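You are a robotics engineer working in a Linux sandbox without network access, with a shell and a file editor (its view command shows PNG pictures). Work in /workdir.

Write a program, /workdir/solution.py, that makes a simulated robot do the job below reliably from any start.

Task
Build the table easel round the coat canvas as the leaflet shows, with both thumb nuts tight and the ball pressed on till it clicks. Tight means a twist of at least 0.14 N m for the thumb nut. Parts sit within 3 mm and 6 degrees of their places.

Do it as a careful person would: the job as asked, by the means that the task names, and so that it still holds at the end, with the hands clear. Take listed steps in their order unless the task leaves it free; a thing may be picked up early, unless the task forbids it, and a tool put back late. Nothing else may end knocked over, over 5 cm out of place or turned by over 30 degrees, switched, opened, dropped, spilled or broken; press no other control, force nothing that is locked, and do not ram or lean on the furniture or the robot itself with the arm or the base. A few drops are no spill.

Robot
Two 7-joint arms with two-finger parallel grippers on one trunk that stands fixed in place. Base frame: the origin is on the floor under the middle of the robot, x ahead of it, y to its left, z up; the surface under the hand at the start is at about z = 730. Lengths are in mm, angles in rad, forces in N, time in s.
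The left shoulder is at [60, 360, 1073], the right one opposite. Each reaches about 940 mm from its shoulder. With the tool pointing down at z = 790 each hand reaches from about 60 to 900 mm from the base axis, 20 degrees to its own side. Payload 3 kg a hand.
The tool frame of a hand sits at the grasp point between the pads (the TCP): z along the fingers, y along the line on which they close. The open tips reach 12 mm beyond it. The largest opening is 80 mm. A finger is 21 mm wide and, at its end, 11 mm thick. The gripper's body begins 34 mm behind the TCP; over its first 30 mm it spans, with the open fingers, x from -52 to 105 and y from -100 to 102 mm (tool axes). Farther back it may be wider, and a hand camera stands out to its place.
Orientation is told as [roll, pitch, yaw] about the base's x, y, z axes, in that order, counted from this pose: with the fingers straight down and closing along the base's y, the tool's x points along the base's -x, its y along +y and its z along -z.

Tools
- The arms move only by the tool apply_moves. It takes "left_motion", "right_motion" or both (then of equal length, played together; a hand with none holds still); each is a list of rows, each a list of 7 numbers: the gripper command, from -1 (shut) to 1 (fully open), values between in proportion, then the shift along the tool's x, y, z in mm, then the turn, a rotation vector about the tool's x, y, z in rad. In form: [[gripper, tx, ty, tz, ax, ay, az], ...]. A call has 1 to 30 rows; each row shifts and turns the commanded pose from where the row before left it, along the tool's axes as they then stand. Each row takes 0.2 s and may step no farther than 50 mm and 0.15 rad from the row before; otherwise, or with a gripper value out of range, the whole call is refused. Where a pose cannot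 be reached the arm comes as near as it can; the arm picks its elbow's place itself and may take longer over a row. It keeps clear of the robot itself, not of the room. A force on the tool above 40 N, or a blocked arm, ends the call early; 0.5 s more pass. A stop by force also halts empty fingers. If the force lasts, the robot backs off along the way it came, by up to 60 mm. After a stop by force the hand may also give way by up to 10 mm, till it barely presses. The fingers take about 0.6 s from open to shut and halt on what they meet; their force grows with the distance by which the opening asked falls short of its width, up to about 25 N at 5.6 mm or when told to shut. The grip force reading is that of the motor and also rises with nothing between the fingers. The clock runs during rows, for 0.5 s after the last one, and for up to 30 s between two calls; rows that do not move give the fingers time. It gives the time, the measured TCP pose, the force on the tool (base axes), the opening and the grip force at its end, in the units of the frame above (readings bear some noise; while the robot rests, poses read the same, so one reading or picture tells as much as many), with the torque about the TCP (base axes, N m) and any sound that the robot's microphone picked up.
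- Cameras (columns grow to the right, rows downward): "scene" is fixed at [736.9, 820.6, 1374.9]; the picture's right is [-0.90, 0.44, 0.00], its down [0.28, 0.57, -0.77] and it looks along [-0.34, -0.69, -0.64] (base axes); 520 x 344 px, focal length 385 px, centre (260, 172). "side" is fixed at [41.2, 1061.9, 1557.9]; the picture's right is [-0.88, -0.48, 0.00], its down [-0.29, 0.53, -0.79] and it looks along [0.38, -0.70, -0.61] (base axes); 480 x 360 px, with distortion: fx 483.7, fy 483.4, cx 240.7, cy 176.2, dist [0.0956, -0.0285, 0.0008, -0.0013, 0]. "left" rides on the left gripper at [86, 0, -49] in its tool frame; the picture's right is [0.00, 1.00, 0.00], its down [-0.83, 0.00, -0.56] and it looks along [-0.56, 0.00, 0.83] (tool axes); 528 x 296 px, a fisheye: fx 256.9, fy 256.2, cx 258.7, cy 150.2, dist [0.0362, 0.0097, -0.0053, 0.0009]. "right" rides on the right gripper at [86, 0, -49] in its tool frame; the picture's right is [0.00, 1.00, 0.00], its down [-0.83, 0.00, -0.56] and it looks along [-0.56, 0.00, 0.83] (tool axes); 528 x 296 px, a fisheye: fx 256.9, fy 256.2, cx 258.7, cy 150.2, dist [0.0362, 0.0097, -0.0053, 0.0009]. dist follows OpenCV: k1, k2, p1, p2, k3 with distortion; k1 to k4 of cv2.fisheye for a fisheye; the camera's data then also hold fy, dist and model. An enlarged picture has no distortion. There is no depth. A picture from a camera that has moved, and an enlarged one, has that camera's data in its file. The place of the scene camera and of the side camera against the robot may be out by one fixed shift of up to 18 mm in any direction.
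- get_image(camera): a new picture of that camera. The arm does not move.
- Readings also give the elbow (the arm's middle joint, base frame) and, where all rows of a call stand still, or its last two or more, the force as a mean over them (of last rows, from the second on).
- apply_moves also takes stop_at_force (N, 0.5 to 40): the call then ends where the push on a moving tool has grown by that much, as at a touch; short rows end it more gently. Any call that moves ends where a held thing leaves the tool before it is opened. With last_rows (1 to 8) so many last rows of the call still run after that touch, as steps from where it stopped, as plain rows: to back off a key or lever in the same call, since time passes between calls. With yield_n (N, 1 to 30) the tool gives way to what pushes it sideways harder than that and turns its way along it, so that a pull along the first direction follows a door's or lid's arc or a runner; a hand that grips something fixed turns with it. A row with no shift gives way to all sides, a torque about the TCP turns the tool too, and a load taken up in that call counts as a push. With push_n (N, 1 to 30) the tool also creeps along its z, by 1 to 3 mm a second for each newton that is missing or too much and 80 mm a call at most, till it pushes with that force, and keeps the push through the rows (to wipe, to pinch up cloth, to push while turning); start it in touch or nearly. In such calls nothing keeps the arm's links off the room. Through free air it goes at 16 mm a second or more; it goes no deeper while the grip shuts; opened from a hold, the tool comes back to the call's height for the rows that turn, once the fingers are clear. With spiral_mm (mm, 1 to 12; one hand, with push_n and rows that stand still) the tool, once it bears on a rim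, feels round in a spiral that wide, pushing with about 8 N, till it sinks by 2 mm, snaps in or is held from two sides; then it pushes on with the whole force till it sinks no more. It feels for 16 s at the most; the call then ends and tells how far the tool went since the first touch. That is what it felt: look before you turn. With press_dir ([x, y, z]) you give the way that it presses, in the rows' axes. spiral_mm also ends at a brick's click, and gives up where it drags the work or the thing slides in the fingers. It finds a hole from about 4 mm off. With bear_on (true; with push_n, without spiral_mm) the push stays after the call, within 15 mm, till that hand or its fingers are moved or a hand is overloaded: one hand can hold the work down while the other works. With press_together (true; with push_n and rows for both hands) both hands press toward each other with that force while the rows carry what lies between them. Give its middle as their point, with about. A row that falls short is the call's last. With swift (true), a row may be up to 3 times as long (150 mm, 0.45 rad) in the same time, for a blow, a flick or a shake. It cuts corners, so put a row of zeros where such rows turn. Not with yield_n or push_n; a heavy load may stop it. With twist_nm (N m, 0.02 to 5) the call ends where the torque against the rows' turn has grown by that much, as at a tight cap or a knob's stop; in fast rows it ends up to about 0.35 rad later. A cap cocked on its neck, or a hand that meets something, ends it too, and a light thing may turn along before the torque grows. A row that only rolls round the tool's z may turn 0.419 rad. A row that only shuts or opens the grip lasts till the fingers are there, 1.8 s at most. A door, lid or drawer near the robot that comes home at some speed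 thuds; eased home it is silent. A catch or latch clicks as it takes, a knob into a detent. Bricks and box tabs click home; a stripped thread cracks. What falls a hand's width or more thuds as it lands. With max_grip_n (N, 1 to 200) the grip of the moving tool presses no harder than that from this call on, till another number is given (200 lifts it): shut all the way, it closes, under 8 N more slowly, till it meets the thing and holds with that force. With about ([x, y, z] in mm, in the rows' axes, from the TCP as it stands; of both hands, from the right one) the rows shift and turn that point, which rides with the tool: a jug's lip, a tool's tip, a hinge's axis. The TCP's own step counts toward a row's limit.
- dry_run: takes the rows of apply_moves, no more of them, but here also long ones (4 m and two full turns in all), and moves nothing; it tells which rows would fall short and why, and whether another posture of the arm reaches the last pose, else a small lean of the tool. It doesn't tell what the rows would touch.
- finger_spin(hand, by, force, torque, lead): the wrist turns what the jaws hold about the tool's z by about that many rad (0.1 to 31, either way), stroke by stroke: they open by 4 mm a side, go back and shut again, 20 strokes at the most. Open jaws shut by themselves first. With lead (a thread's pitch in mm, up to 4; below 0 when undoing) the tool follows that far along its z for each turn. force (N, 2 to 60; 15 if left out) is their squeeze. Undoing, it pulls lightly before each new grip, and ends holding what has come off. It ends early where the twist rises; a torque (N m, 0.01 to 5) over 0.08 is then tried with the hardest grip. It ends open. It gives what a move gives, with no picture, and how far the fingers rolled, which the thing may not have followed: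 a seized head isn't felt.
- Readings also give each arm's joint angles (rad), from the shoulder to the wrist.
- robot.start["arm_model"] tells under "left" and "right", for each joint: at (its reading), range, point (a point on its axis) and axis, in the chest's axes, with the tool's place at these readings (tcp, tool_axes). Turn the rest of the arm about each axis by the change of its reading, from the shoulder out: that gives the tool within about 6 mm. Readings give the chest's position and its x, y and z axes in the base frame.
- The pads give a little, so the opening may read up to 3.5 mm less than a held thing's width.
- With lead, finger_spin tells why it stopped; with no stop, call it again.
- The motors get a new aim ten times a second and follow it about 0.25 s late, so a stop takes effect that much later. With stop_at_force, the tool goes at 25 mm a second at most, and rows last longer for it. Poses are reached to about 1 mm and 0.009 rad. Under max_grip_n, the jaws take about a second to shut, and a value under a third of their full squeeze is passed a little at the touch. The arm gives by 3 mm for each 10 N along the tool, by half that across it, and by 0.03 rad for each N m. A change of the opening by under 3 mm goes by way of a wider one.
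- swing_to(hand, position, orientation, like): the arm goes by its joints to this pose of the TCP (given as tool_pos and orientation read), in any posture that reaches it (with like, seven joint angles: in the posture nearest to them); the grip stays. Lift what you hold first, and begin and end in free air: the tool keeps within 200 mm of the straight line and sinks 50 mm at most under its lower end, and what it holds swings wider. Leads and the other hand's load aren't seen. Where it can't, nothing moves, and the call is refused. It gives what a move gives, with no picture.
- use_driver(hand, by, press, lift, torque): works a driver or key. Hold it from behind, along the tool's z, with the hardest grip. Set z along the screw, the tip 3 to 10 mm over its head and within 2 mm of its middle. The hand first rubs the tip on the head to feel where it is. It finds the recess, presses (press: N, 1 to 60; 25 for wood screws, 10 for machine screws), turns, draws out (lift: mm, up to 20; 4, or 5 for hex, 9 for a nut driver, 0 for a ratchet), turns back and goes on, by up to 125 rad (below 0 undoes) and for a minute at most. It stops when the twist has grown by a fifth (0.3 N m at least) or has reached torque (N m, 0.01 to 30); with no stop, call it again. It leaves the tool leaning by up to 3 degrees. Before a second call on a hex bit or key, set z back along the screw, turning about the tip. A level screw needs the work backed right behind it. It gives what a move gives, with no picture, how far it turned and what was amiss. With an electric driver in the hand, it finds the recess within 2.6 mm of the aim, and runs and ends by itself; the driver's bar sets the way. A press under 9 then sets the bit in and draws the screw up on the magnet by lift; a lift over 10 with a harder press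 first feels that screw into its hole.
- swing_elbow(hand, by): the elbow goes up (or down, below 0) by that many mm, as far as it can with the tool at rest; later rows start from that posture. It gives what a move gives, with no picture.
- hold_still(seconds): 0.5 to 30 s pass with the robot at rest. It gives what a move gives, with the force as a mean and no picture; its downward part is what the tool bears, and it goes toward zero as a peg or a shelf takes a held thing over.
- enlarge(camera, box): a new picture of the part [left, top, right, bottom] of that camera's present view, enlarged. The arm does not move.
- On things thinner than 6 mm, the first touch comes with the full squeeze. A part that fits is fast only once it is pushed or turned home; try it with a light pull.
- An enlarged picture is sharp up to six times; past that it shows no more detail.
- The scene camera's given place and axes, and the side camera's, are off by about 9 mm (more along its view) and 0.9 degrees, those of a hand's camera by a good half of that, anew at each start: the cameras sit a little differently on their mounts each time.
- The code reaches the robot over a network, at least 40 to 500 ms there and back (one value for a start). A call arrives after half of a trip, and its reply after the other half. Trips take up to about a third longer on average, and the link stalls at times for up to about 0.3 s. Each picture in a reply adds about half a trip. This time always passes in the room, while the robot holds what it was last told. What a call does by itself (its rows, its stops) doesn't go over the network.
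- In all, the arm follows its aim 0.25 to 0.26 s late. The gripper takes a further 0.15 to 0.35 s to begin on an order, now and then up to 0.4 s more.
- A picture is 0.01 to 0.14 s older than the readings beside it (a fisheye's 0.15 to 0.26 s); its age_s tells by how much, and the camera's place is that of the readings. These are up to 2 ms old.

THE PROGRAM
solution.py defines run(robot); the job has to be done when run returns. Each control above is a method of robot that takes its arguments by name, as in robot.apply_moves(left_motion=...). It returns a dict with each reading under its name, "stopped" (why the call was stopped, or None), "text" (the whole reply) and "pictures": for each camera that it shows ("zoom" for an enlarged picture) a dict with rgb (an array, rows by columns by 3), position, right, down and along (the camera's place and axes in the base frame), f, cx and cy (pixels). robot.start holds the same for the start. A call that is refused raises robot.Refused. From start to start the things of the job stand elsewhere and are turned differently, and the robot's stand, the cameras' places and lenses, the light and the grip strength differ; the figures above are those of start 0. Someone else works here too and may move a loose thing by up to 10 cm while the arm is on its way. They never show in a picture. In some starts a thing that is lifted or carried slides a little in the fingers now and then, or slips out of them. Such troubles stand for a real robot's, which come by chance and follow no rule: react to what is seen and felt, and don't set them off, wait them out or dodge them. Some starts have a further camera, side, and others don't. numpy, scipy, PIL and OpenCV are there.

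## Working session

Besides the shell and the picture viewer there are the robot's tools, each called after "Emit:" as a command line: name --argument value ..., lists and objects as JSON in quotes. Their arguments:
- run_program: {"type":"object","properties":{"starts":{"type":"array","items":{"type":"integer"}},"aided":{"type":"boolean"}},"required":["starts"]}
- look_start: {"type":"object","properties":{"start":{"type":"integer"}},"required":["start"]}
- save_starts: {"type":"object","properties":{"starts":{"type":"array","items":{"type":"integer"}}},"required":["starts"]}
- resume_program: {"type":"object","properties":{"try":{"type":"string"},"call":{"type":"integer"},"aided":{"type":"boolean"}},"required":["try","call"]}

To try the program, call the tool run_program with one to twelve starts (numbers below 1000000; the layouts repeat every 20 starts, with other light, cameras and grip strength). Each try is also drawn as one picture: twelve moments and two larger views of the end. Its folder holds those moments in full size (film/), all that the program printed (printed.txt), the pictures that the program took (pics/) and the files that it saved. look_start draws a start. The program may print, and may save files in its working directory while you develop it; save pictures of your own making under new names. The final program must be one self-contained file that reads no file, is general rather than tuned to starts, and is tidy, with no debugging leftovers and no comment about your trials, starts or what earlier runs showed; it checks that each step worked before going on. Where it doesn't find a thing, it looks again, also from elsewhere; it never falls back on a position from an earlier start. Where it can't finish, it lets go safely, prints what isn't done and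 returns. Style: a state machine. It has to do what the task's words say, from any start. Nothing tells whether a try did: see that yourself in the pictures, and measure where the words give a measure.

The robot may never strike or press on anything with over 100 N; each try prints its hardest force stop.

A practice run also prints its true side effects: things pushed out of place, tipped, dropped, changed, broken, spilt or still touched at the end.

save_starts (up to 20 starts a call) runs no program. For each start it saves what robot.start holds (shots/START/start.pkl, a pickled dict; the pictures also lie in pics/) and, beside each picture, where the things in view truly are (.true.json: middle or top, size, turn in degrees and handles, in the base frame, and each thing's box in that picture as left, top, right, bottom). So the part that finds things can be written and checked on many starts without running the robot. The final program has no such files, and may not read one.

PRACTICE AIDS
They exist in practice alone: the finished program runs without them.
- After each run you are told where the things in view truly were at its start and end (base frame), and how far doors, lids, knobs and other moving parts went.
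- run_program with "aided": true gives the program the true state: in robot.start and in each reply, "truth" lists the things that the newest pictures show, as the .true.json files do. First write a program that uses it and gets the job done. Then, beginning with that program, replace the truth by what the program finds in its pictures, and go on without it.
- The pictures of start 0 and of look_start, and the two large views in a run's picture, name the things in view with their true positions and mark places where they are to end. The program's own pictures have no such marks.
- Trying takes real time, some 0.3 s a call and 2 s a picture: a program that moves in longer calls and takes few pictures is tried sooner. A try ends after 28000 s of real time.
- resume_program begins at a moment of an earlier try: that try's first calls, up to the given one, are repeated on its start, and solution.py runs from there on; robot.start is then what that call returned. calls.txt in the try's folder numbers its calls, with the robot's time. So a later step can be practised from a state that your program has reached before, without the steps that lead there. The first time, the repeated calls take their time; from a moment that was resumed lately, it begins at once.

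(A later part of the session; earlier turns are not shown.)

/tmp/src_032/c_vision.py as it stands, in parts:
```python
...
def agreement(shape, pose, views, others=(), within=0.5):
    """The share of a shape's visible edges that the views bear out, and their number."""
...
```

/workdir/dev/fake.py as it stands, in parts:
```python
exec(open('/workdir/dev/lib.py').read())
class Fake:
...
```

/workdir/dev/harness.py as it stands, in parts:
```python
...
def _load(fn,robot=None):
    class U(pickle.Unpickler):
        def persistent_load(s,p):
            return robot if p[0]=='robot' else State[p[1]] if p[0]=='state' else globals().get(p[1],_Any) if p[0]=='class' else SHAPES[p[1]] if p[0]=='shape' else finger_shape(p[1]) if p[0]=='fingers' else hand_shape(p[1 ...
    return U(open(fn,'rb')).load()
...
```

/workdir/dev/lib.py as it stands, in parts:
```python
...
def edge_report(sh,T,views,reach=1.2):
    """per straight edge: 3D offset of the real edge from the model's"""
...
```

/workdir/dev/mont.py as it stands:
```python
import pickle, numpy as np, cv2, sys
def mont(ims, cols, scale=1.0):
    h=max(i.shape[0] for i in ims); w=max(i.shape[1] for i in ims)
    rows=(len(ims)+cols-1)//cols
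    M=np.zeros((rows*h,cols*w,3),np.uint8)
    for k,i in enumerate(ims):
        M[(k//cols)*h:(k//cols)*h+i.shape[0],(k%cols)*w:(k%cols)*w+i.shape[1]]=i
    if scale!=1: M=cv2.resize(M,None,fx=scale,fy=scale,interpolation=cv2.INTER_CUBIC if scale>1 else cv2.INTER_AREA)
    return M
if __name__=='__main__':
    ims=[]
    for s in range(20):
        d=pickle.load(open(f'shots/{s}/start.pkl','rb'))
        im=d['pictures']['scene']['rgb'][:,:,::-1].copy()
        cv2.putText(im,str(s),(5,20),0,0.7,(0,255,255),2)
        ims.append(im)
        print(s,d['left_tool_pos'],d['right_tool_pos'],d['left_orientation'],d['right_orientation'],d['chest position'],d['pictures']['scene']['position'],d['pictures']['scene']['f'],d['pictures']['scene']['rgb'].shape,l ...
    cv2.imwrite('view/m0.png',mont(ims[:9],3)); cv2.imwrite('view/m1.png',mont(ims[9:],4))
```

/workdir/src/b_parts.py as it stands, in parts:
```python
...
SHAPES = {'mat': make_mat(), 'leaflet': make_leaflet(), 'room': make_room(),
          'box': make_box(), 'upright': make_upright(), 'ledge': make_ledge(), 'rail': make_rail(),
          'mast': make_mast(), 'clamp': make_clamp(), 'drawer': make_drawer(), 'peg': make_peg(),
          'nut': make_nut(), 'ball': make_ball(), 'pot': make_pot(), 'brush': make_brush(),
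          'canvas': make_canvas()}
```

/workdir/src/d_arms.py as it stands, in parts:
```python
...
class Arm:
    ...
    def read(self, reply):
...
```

View /workdir/view/a.jpg

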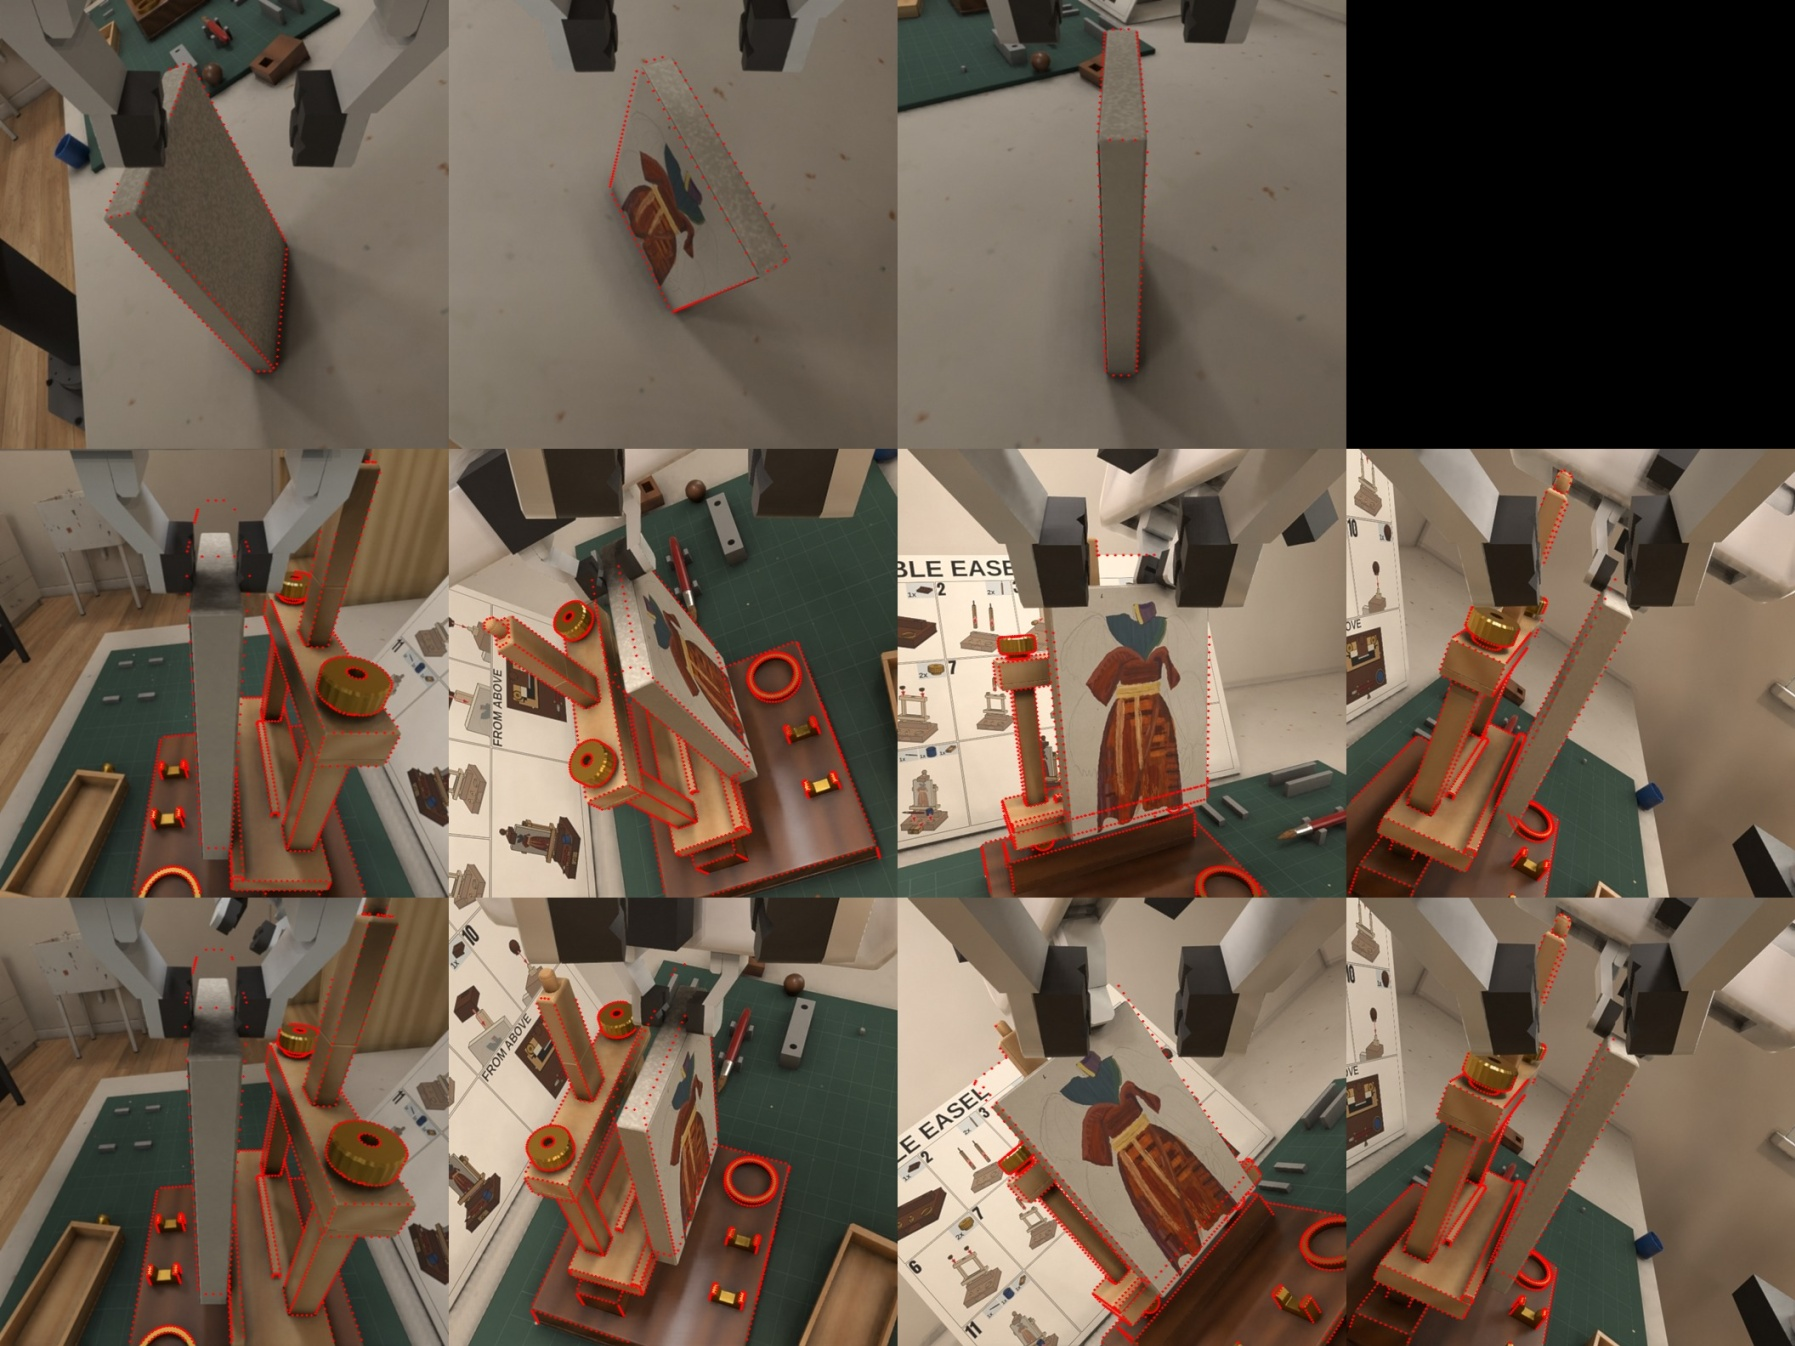

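```bash
cd /workdir; cat > /tmp/t2.py <<'EOF'
exec(open('/workdir/dev/lib.py').read())
sh=SHAPES['canvas']
for s in (40,44,46,47,48,56,57,59):
    for f in sorted(glob.glob(f'/workdir/runs/034_start{s}/snap/*ALIGN.pkl')):
        if not 740<int(os.path.basename(f)[:4])<900: continue
        views,things=_load(f)
        if things[0][0]!='canvas': continue
        others=[(SHAPES[k],T) for k,T in things[1:]]
        for v in views: v.screens=v.screens+others
        print(s,os.path.basename(f)[:4],np.array(agreement(sh,things[0][1],views,within=.7)),end=' '); edge_report(sh,things[0][1],views,1.6)
EOF
OPENBLAS_NUM_THREADS=1 python3 /tmp/t2.py | cut -c1-330; python3 - <<'EOF'
import cv2,numpy as np
ims=[cv2.imread(f'/workdir/runs/034_start59/snap/{n}.jpg') for n in('0796_pick',)]
cv2.imwrite('/workdir/view/a.jpg',np.vstack(ims))
EOF
```

```text
40 0789 [  0.84 503.  ] (* -50-0.3 0-0.1) (* -50-0.5 150-0.1) (* 50-0.4 150-0.3) (-8-0.1 * 0+0.2) (-8+0.1 * 150-0.0) (-8+0.5 -50+0.4 *) (-8+0.0 50-0.8 *) (8-0.1 * 150-0.3) (8-0.1 -50-0.0 *) (8-0.1 50-0.1 *)
44 0789 [  0.79 454.  ] (* -50+0.5 150+0.0) (* 50+0.2 0+0.2) (* 50+0.3 150-0.0) (-8-0.0 * 0+0.1) (-8-0.1 * 150-0.4) (-8+0.1 -50+0.2 *) (-8+0.1 50-0.8 *) (8-0.0 * 0+0.0) (8-0.0 * 150-0.0) (8-0.0 -50-0.0 *) (8-0.2 50+0.7 *)
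46 0874 [  0.83 429.  ] (* -50+0.3 150-0.3) (* 50-0.2 0-0.1) (* 50-0.3 150-0.0) (-8-0.4 * 0+0.3) (-8-0.0 * 150-0.2) (-8+0.2 -50+0.4 *) (-8-0.0 50-0.6 *) (8-0.1 * 0+0.0) (8-0.0 * 150+0.3) (8-0.3 -50-0.0 *) (8-0.0 50+0.1 *)
47 0746 [  0.8 430. ] (* -50+0.5 150+0.2) (* 50+0.2 0+0.0) (* 50+0.1 150-0.3) (-8-0.2 * 0+0.3) (-8-0.1 * 150-0.2) (-8+0.3 -50+0.5 *) (-8-0.1 50-0.3 *) (8-0.0 * 0+0.0) (8+0.0 * 150-0.0) (8-0.2 -50-0.4 *) (8+0.1 50+0.0 *)
48 0838 [  0.75 423.  ] (* -50+0.5 150-0.1) (* 50+0.3 0+0.4) (* 50+0.2 150-0.8) (-8-0.2 * 0+0.2) (-8-0.1 * 150-0.4) (-8+0.5 -50+0.2 *) (-8+0.0 50-0.1 *) (8-0.2 * 0+0.1) (8-0.2 * 150+0.1) (8-0.1 -50-0.1 *) (8+0.1 50+0.0 *)
56 0814 [  0.8 466. ] (* -50+0.7 150-0.2) (* 50+0.0 0-0.0) (* 50-0.0 150-0.3) (-8-0.0 * 0+0.2) (-8-0.1 * 150-0.2) (-8+0.3 -50+0.4 *) (-8+0.0 50-0.5 *) (8+0.9 * 0-0.1) (8+0.1 * 150-0.9) (8-0.1 -50-0.1 *) (8-0.0 50+0.1 *)
56 0865 [  0.82 424.  ] (* -50+0.8 150-0.1) (* 50-0.2 0+0.1) (* 50+0.3 150-0.3) (-8-0.2 * 0+0.2) (-8-0.0 * 150-0.3) (-8+0.3 -50-0.1 *) (-8-0.0 50-0.9 *) (8-0.1 * 0+0.0) (8-0.0 * 150+0.2) (8-0.1 -50-0.1 *) (8-0.1 50+0.2 *)
57 0815 [  0.84 450.  ] (* -50-0.2 150-0.1) (* 50+0.0 0+0.1) (* 50+0.3 150-0.0) (-8-0.2 * 0+0.3) (-8-0.1 * 150-0.1) (-8-0.0 -50+0.3 *) (-8+0.1 50-0.3 *) (8-0.2 * 150-0.1) (8-0.5 -50+0.1 *) (8+0.0 50+0.1 *)
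59 0869 [  0.78 459.  ] (* -50+0.3 150+0.1) (* 50+0.5 0+0.4) (* 50+0.5 150-0.1) (-8-0.4 * 0+0.8) (-8-0.0 * 150-0.3) (-8+0.2 -50+0.5 *) (-8-0.2 50+0.0 *) (8+0.5 * 0-0.2) (8+0.2 * 150-0.2) (8-0.3 -50+1.4 *) (8-0.3 50+0.2 *)
```

View /workdir/view/a.jpg

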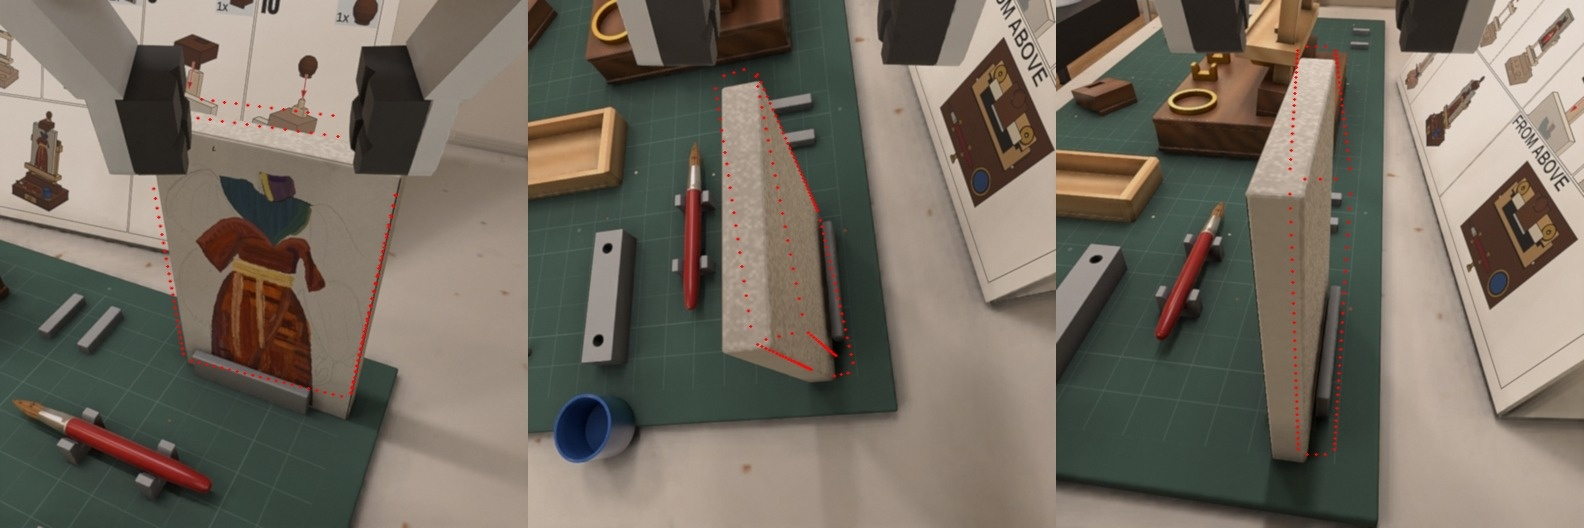

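```bash
cd /workdir; wc -l src/*.py; cat src/k_builder.py
```

```text
   233 src/a_geometry.py
   152 src/b_parts.py
   293 src/c_vision.py
   304 src/d_arms.py
   313 src/e_world.py
   330 src/f_search.py
   234 src/g_scout.py
   381 src/h_grips.py
   149 src/i_steps.py
   242 src/j_handling.py
   476 src/k_builder.py
  3107 total
# ---------------------------------------------------------------------------
# The state machine
# ---------------------------------------------------------------------------

State = enum.Enum('State', 'SURVEY FORESEE NEXT_STEP FIND PICK CARRY HAND_OVER PUT_DOWN ALIGN INSERT CONFIRM '
                           'SCREW VERIFY PUSH RECOVER REVIEW FINISH GIVE_UP DONE')
AT_EASEL = (State.INSERT, State.CONFIRM, State.SCREW, State.PUSH)
PATIENCE = 12              # how often one step may come back to the same state


class Builder:
    """Builds the easel step by step. Each state is a method that gives the next state."""

    def __init__(self, robot):
        self.rig, self.world = Rig(robot), World()
        self.scout, self.easel = Scout(self.rig, self.world), None
        self.state, self.failed = State.SURVEY, None
        self.visits = Counter()            # of each state, in the present step
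        self.step = self.part = self.arm = None
        self.views = None                  # of the part where it lies
        self.option = None                 # the planned use of a grip
        self.errands = []                  # parts that are only to be set aside, the last one first
        self.set_aside = []                # in the present step
        self.fastened = False              # the nut has been felt to be tight, or the ball heard to click
        self.misses = 0                    # looks in a row that did not show the part in its place
        self.doubted = None                # the name of a step done that is to be checked again
        self.doubts = Counter()            # how often each has been

    def run(self):
        while self.state is not State.DONE:
            checkpoint(self)  # dev
            self.visits[self.state] += 1
            try:
                self.state = getattr(self, self.state.name.lower())()
            except Trouble as trouble:
                print(f'{self.state.name}: {trouble}')
                note('TROUBLE', trouble)  # dev
                if self.state is not State.RECOVER:
                    self.failed = self.state
                if self.option and self.state not in (State.FIND, State.VERIFY, State.RECOVER):
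                    self.option.arm.snags.append(self.option.tool)
                self.state = State.RECOVER
            if self.visits[self.state] >= PATIENCE:
                self.state = State.GIVE_UP

    # ----- measuring the present step's part against its place -----

    def place(self, offset=(0, 0, 0)):
        return self.easel.place(self.step, offset)

    def shortfall(self):
        return self.easel.miss(self.step, self.part)[0]

    def watch(self, points, ahead=()):
        """Pictures of some points, from the working hand and from the free one at several places.

        They are chosen to tell best where things are across the part's way in. The free hand ends
        well clear of the poses ahead of the working one.
        """
        watcher, middle = self.rig.other(self.arm), points.mean(0)
        size = 2 * np.linalg.norm(points - middle, axis=1).max() + 60
        axis = self.place()[:3, :3] @ unit(self.step.way[0])
        views = [self.arm.picture(middle, size)]

        def dislike(directions):
            sights = [unit(view.eye - middle) * (1 if i else 0.6) for i, view in enumerate(views)]
            known = 1.05 * np.eye(3) + sum(s @ s * np.eye(3) - np.outer(s, s) for s in sights)
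            spread = np.linalg.inv(known - directions[:, :, None] * directions[:, None])
            return (2.5 * np.log(np.trace(spread, axis1=1, axis2=2) - spread @ axis @ axis)
                    + sum(2.0 * (directions @ sight > 0.97) for sight in sights[1:]))

        for distance, clear_of in ((170, ()), (170, ()), (250, ahead))[:3 if ahead else 2]:
            if go_and_see(self.world, watcher, points, max(distance, size), dislike, [self.part], clear_of,
                          (54, 41, 29, 17)):
                views.append(watcher.picture(middle, size))
            elif clear_of:
                park(self.world, watcher)
        return views

    def glance(self):
        """A picture of the part from each hand as it stands."""
        return [arm.picture(self.part.centre, 2 * self.part.shape.radius + 60) for arm in self.rig.arms]

    def with_box(self, views):
        """The views and a wider one, after they have been used to follow the box."""
        views = [*views, self.rig.other(self.arm).picture(self.easel.box.centre, 280)]
        self.easel.follow_box(views)
        return views

    def play(self):
        """The certainty of the held part's pose: it can slide between the pads and turn about their line."""
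        tilt = 0.02 if self.part.kind in ROUND else 0.003
        return certainty((4, 0.2, 4, tilt, 0.02 if self.part.kind == 'ball' else 0.07, tilt), self.part, self.arm.pose)

    def measure_grasp(self, views):
        """See how the part lies in the fingers."""
        arm, part, others = self.arm, self.part, self.world.screens(self.part)
        slides = [np.eye(4), *[frame(d * axis) for d in (-6, 6) for axis in (X, Z)], turn(0.13 * Y), turn(-0.13 * Y)]
        starts = [arm.pose @ slide @ inv(arm.grasp) for slide in slides]
        if part.kind == 'ball':
            starts = [turn_ball(pose, views) for pose in starts[:5]]
        pose, share = best_fit(part.shape, starts, views, others, self.play(), 0.06)
        note('in hand', p6(inv(arm.pose) @ pose @ arm.grasp), share)  # dev
        part.pose, arm.grasp = pose, inv(pose) @ arm.pose
        return share

    def measure_held(self, views):
        """Renew the poses of the held part and of the easel from the same pictures."""
        arm, part = self.arm, self.part
        self.measure_grasp(views)
        self.easel.measure(self.with_box(views), [Tie(part, None, part.pose, self.play())])
        note('joint', p6(inv(arm.pose) @ part.pose @ arm.grasp), 'supports', [p6(inv(self.easel.box.pose @ PLACES[name]) @ self.easel.parts[name].pose) for name in self.step.on])  # dev
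        snap(self.state.name, views, [(t.shape, t.pose) for t in (part, *self.easel.parts.values())], self.world.screens())  # dev
        arm.grasp = inv(part.pose) @ arm.pose

    def locate(self, views):
        """Look for the loose part along its way in; tells whether it is there."""
        part, step, views = self.part, self.step, self.with_box(views)
        others, axis = self.world.screens(part), unit(step.way[0])
        short, entry = max(self.shortfall(), 0), min(np.linalg.norm(step.way[0]), 20)
        shorts = sorted(np.arange(0, max(short, entry) + 6, 5), key=lambda distance: abs(distance - short))
        starts = [self.place(distance * axis) for distance in shorts]
        play = FITS[step.kind].play + np.r_[0.7 + 3 * np.abs(axis), 0, 0, 0]
        last, part.pose = part.pose, starts[0]
        part.pose = best_fit(part.shape, starts, views, others, certainty(play, part, starts[0]), 0.02)[0]
        self.easel.measure(views, self.easel.ties(step, part, slack=3))
        share, count = agreement(part.shape, part.pose, views, others, 0.7)
        note('locate', p6(inv(self.place()) @ part.pose), share, count)  # dev
        snap(self.state.name, views, [(t.shape, t.pose) for t in (part, *self.easel.parts.values())], self.world.screens())  # dev
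        if share < 0.55 or count < 30:
            part.pose = last
            return False
        return True

    def doubt(self, views, least):
        """Take note of a built part that the views do not bear out; tells whether there is one."""
        self.doubted = next((name for name in self.easel.doubtful(views, least) if self.doubts[name] < 2), None)
        return bool(self.doubted)

    # ----- states -----

    def survey(self):
        self.world.things, self.world.mat = [], None
        self.scout.survey()
        note('world', p6(self.world.mat.pose), p6(self.scout.box.pose), self.scout.missing(), [p6(a.camera.offset) for a in self.rig.arms])  # dev
        self.easel = Easel(self.world, self.scout.box)
        return State.FORESEE

    def foresee(self):
        """Parts that the growing easel would shut in are to be set aside first."""
        self.errands = [part for part in self.world.loose() if self.easel.shuts_in(self.rig, part)]
        note('errands', [(t.kind, t.centre) for t in self.errands])  # dev
        return State.NEXT_STEP

    def next_step(self):
        self.visits.clear()
        self.fastened, self.option, self.set_aside = False, None, []
        for arm in self.rig.arms:
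            arm.snags = []
        if self.doubted:
            self.step, self.part, self.fastened = NAMED[self.doubted], self.easel.parts[self.doubted], True
            self.doubts[self.doubted] += 1
            self.doubted = None
            return State.VERIFY
        self.step = next((step for step in STEPS if step.name not in self.easel.parts), None)
        return State.FIND if self.step else State.REVIEW

    def berth(self, world):
        return None if self.errands else self.easel.berth(world, self.rig, self.step, self.part)

    def plan_from_table(self, world):
        takes = plan_takes(world, self.rig, self.part, rough=bool(self.errands))
        return plan_route(world, self.rig, self.part, takes, self.berth(world))

    def find(self):
        """Look at the part, and choose a grip from which it can go on; what is in the way is set aside first."""
        wanted = self.errands[-1] if self.errands else Thing(self.step.kind, self.place())
        part, self.views = self.scout.find(wanted.kind, wanted.centre)
        self.part = part
        route, snagged = self.plan_from_table(self.world), self.visits[State.PICK] > 1 + self.visits[State.CARRY]
        if route.cost > 7 or snagged:
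            points = [outline_points(part)]
            if not self.errands:
                points += [apply(self.place(offset), part.shape.vertices) for offset in offsets_in(self.step)]
            movable = [thing for thing in self.world.loose() if thing not in (part, *self.errands, *self.set_aside)]
            thing = hindrance(self.world, np.vstack(points), movable, route.cost + 3 * snagged, self.plan_from_table)
            note('hindrance', route.cost, thing and thing.kind)  # dev
            if thing:
                self.errands.append(thing)
                return State.FIND
        if not route.by:
            if self.errands:
                return self.end_errand()
            if part in self.set_aside:
                self.set_aside = []
                raise Trouble(f'the {self.step.name} cannot be gripped where it lies')
            self.errands.append(part)
            return State.FIND
        self.option = route.option.before
        note('part', p6(self.part.pose), 'plan', route.by, self.option.arm.side, self.option.cost, route.option.cost, 'grip', p6(self.option.grip.pose), 'z', self.option.tool[:3, 2], self.option.opening)  # dev
        return State.PICK

    def end_errand(self):
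        self.set_aside += [self.part, self.errands.pop()]
        self.visits = Counter({State.RECOVER: self.visits[State.RECOVER]})
        return State.NEXT_STEP if self.doubted else State.FIND

    def pick(self):
        """Take a last look at the part from above it, and take it up."""
        take, part = self.option, self.part
        arm = self.arm = self.scout.take_turn(take.arm)
        arm.set_opening(take.opening)
        travel(self.world, arm, take.tool @ frame(-STROKE * Z), take.posture)
        view, others = arm.picture(part.centre, 2 * part.shape.radius + 30), self.world.screens(part)
        pose = fit(part.shape, part.pose, [*self.views, view], (2, 1.5, 1, 0.7), (2, 2, 1, 0.003, 0.003, 0.03), others)
        share, count = agreement(part.shape, pose, [view], others, 1.0)
        note('last look', p6(inv(part.pose) @ pose), share, count)  # dev
        snap('pick', [*self.views, view], [(part.shape, pose)], others)  # dev
        if count > 15 and share < 0.45:
            raise Trouble(f'the {part.kind} is no longer where it was')
        grasp(arm, part, pose @ inv(part.pose) @ take.tool, take.grip)
        arm.move(shifted(arm.aim, 15 * Z), shifted(arm.aim, 60 * Z))
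        return State.CARRY

    def hold(self):
        """The present grip, as an option to go on from."""
        return Option(0, self.arm, Grip(self.arm.grasp, max(self.arm.width, self.arm.opening - 2), 0, margin=0.2))

    def carry(self):
        """Take the part to where it waits at the easel, or else see to a change of the grip."""
        arm, berth = self.arm, self.berth(self.world)
        route = plan_route(self.world, self.rig, self.part, [self.hold()], berth)
        if not route.by:
            self.option = plan_drop(self.world, self.rig, self.part, self.hold())
            note('drop', p6(self.option.tool))  # dev
            return State.PUT_DOWN
        self.option = route.option
        note('route', route.by, route.option.cost, 'z', route.option.tool[:3, 2], 'x', route.option.tool[:3, 0], route.option.opening, route.option.stop)  # dev
        if route.by != 'direct':
            return State.HAND_OVER if route.by == 'hand_over' else State.PUT_DOWN
        arm.grasp = inv(berth.way[0]) @ self.option.tool
        goal = berth.way[-1] @ arm.grasp
        if gap(arm.pose, goal)[0] > 20 or not try_travel(self.world, arm, goal, arm.q):
            travel(self.world, self.scout.take_turn(arm), goal, self.option.posture)
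        return State.ALIGN

    def hand_over(self):
        giver, taker, part, passing = self.arm, self.option.arm, self.part, self.option
        self.scout.take_turn(giver)
        places = list(itertools.islice(meetings(self.world, giver, passing), 12))
        if not places:
            raise Trouble('the hands find no place to meet')
        if not any(try_travel(self.world, giver, pose) for pose in places):
            travel(self.world, giver, places[0])
        taker.set_opening(passing.opening)
        planned = giver.grasp
        self.measure_grasp(self.watch(outline_points(part)))
        if (np.array(gap(inv(planned), inv(giver.grasp))) > (2.5, 0.08)).any():
            return State.CARRY
        moved = (giver.pose @ inv(giver.grasp) - giver.pose @ inv(planned))[:3, 3]
        tool = giver.pose @ passing.tool
        tool = tool @ frame((moved @ tool[:3, 1]) * Y)
        travel(self.world, taker, tool @ frame(-STROKE * Z))
        hold = inv(giver.pose @ inv(planned)) @ giver.pose @ passing.tool
        grasp(taker, part, tool, passing.grip._replace(pose=hold))
        self.arm = taker
        release(self.world, giver, giver.width + PASSING_SPARE)
        park(self.world, giver)
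        return State.CARRY

    def put_down(self):
        arm, put = self.scout.take_turn(self.arm), self.option
        travel(self.world, arm, shifted(put.tool, 60 * Z), put.posture)
        if not (arm.feel(shifted(put.tool, 8 * Z), 3) or arm.feel(shifted(put.tool, -8 * Z), 3, pace=1.2)):
            raise Trouble('the table was not felt')
        note('put', p6(inv(put.tool) @ arm.pose))  # dev
        release(self.world, arm, put.opening)
        return self.end_errand() if self.errands else State.FIND

    def align(self):
        """Measure how the part lies in the fingers and against its place."""
        arm, part, step = self.arm, self.part, self.step
        ahead = [self.place(offset) @ arm.grasp for offset in offsets_in(step)[::2]]
        ahead += [arm.pose, ahead[0] @ frame(-STROKE * Z)]
        entry = apply(self.place(step.way[-1]), part.shape.vertices[::1 + len(part.shape.vertices) // 40])
        planned, views = arm.grasp, self.watch(np.vstack([outline_points(part), entry]), ahead)
        self.measure_held(views)
        if self.doubt(views, 0.4):
            self.errands.append(part)
            return State.CARRY
        return State.CARRY if (np.array(gap(planned, arm.grasp)) > (4, 0.08)).any() else State.INSERT

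    def insert(self):
        """Bring the part to the mouth of its hole, find the way in with a light touch, and push it home."""
        step = self.step
        insertion = Insertion(self.arm, self.easel, step, self.visits[State.INSERT])
        self.rig.clicked = False
        insertion.enter()
        if step.kind in ('nut', 'ball'):
            insertion.press()
        else:
            insertion.drive(FITS[step.kind].let_go[self.option.stop] or -4.0)
        self.fastened = step.kind == 'ball' and self.rig.clicked
        note('clicked', self.rig.clicked)  # dev
        return State.CONFIRM

    def confirm(self):
        """Let go only when the part is seen, or the ball heard, to have gone in."""
        step, arm, views = self.step, self.arm, self.glance()
        if not self.locate(views):
            self.measure_held(views)
        depth, aside = self.easel.miss(step, self.part, TIPS.get(step.kind, np.zeros(3)))
        note('confirm', p6(inv(self.place()) @ self.part.pose), 'slid', p6(inv(arm.pose) @ self.part.pose @ arm.grasp))  # dev
        arm.grasp = inv(self.part.pose) @ arm.pose
        gone_in = -6 < depth < max(np.linalg.norm(step.way[0]) - 2.5, 3) and np.linalg.norm(aside) < 3.5
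        if not (gone_in or self.fastened):
            raise Trouble(f'the {step.name} did not go in')
        release(self.world, arm, self.option.opening)
        return State.SCREW if step.kind == 'nut' else State.VERIFY

    def screw(self):
        """Turn the nut down its stud till it is tight. One that has bound on the way is first turned back."""
        stroke, self.option = plan_stroke(self.world, self.rig, self.part, self.place())
        note('stroke plan', self.option.arm.side, self.option.cost, len(stroke), stroke[0][:3, 2], stroke[-1][:3, 2], self.option.posture)  # dev
        arm = self.arm = self.scout.take_turn(self.option.arm)
        arm.set_opening(self.option.opening)
        travel(self.world, arm, stroke[0] @ frame(-STROKE * Z), self.option.posture)
        come_up(arm, stroke[0])
        if self.fastened:
            unscrew(arm, stroke, 1.5)
        self.fastened = screw_down(arm, stroke, max(self.shortfall(), 0) + 1.5 * self.fastened)
        back_out(self.world, arm)
        arm.set_opening(60, max_grip_n=FULL_GRIP)
        return State.VERIFY

    def verify(self):
        """See that the part is there, and how far in."""
        part, kind = self.part, self.step.kind
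        points = np.vstack([outline_points(part), apply(self.place() @ inv(part.pose), outline_points(part))])
        watching = gap(self.rig.other(self.arm).pose, rest_pose(self.rig.other(self.arm)))[0] > 10
        if not (watching and self.locate(self.glance())) and not self.locate(self.watch(points)):
            return self.not_there()
        self.misses = 0
        again = State.SCREW if kind == 'nut' else State.PUSH
        if self.shortfall() > (1.5 if self.visits[again] < 2 else 2.5):
            return again
        if kind in ('nut', 'ball') and not self.fastened and self.visits[again] < 3:
            return again
        part.built_in, self.easel.parts[self.step.name] = True, part
        return State.NEXT_STEP

    def not_there(self):
        """The part is not seen in its place: look with the other hand, and then for where it has gone."""
        self.misses += 1
        if self.misses < 2:
            self.arm = self.rig.other(self.arm)
            return State.VERIFY
        print(f'The {self.step.name} is not in its place.')
        self.misses, self.fastened = 0, False
        self.easel.parts.pop(self.step.name, None)
        if self.easel.carries_others(self.step.name):
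            return State.GIVE_UP
        self.scout.look_for(self.part)
        return State.FIND

    def push(self):
        """Press the part home with the fingertips."""
        axis, out = unit(self.step.way[0]), self.shortfall() + 12
        way = [self.place(short * axis) for short in np.linspace(0, out, int(out / 18) + 2)]
        options = Berth(self.world, self.rig, self.part, way, (0,)).extend(
            fresh_options(self.rig.arms, pokes(self.step.kind)))
        if not options:
            raise Trouble(f'the fingers cannot get at the {self.step.name}')
        option = self.option = options[0]
        arm, hold = self.scout.take_turn(option.arm), inv(way[0]) @ option.tool
        self.arm, start = arm, way[-1] @ hold
        note('reach', arm.side, option.cost, p6(hold), option.tool[:3, 2])  # dev
        arm.set_opening(0)
        travel(self.world, arm, start @ frame(-30 * Z), option.posture)
        arm.move(start)
        force = FITS[self.step.kind].push * min(1 + 0.3 * (self.visits[State.PUSH] - 1), 2)
        end = self.place((-14 if self.step.kind == 'ball' else -3) * axis) @ hold
        self.rig.clicked = False
        stopped = arm.feel(end, min(force, 37), pace=1.0)
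        self.fastened |= self.rig.clicked
        note('pushed', stopped, p6(inv(self.place()) @ arm.pose @ inv(hold)), arm.force, self.fastened)  # dev
        arm.move(start)
        back_out(self.world, arm)
        arm.set_opening(60)
        return State.VERIFY

    def draw_out(self):
        """Straighten the held part, and take it out the way it came."""
        step, arm, axis = self.step, self.arm, unit(self.step.way[0])
        offsets = offsets_in(step)
        near = np.argmin([gap(self.place(offset), self.part.pose)[0] for offset in offsets])
        offsets = offsets[near + 1:] or offsets[-1:]
        if len(step.on) > 1:
            self.measure_grasp(self.glance())
            depth = max(self.easel.miss(step, self.part, y * Y)[0] for y in SIDE_Y.values())
            offsets = [depth * axis, *(offset for offset in offsets if offset @ axis > depth)]
        arm.move(*[self.place(offset) @ arm.grasp for offset in offsets], pace=2.5)

    def recover(self):
        """Get the hands clear, and take the step up again from where it stands."""
        world, part = self.world, self.part
        for arm in self.rig.arms:
            if not arm.held:
                get_clear(world, arm)
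        if self.failed in (State.SURVEY, State.FORESEE, State.REVIEW, State.FINISH):
            return self.failed
        holder = next((arm for arm in self.rig.arms if arm.held), None)
        if holder:
            self.arm = holder
            if self.failed in AT_EASEL:
                self.draw_out()
            elif world.lift(part.shape, part.pose) < 30:
                holder.move(shifted(holder.aim, 50 * Z))
        if self.easel.lost:
            self.easel.move_to(self.scout.find_box())
        if holder:
            return State.CARRY
        if self.failed in (*AT_EASEL, State.VERIFY):
            return State.VERIFY
        if part in world.loose() and world.lift(part.shape, part.pose) > 14:
            self.scout.look_for(part)
        elif self.failed is State.PICK and self.visits[State.PICK] % 3 == 2:
            self.scout.take_stock()
        return State.FIND

    def review(self):
        """Look the finished easel over from several sides."""
        points, views = np.vstack([outline_points(part) for part in self.easel.parts.values()]), []
        middle = (points.min(0) + points.max(0)) / 2
        for arm, azimuth in itertools.product(self.rig.arms[::-1], (15, 85)):
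            wish = direction(azimuth * arm.outward[1], 30)
            if go_and_see(self.world, self.scout.take_turn(arm), points, 330,
                          lambda directions: 3 * np.linalg.norm(directions - wish, axis=1), self.easel.parts.values()):
                views.append(arm.picture(middle, 340))
        if not views:
            raise Trouble('the easel cannot be seen')
        self.easel.follow_box(views)
        self.easel.measure(views)
        snap('review', views, [(t.shape, t.pose) for t in self.easel.parts.values()], self.world.screens())  # dev
        note('final', *[f'{step.name}: {p6(inv(self.easel.place(step)) @ self.easel.parts[step.name].pose)}' for step in STEPS])  # dev
        return State.NEXT_STEP if self.doubt(views, 0.55) else State.FINISH

    def finish(self):
        """Take the hands away."""
        for arm in self.rig.arms:
            park(self.world, arm)
        print('The easel is built.')
        return State.DONE

    def give_up(self):
        """Put down what is held, take the hands away, and tell what is not done."""
        for arm in self.rig.arms:
            with contextlib.suppress(Trouble):
                if arm.held:
                    self.arm = arm
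                    self.option = plan_drop(self.world, self.rig, arm.held, self.hold())
                    self.put_down()
            with contextlib.suppress(Trouble):
                if arm.held:
                    arm.feel(shifted(arm.aim, -500 * Z), 3)
                    release(self.world, arm, arm.width + 10)
                get_clear(self.world, arm)
                park(self.world, arm)
        done = self.easel.parts if self.easel else ()
        print('Not done:', ', '.join(step.name for step in STEPS if step.name not in done))
        return State.DONE


def run(robot):
    cv2.setNumThreads(1)
    Builder(robot).run()
```

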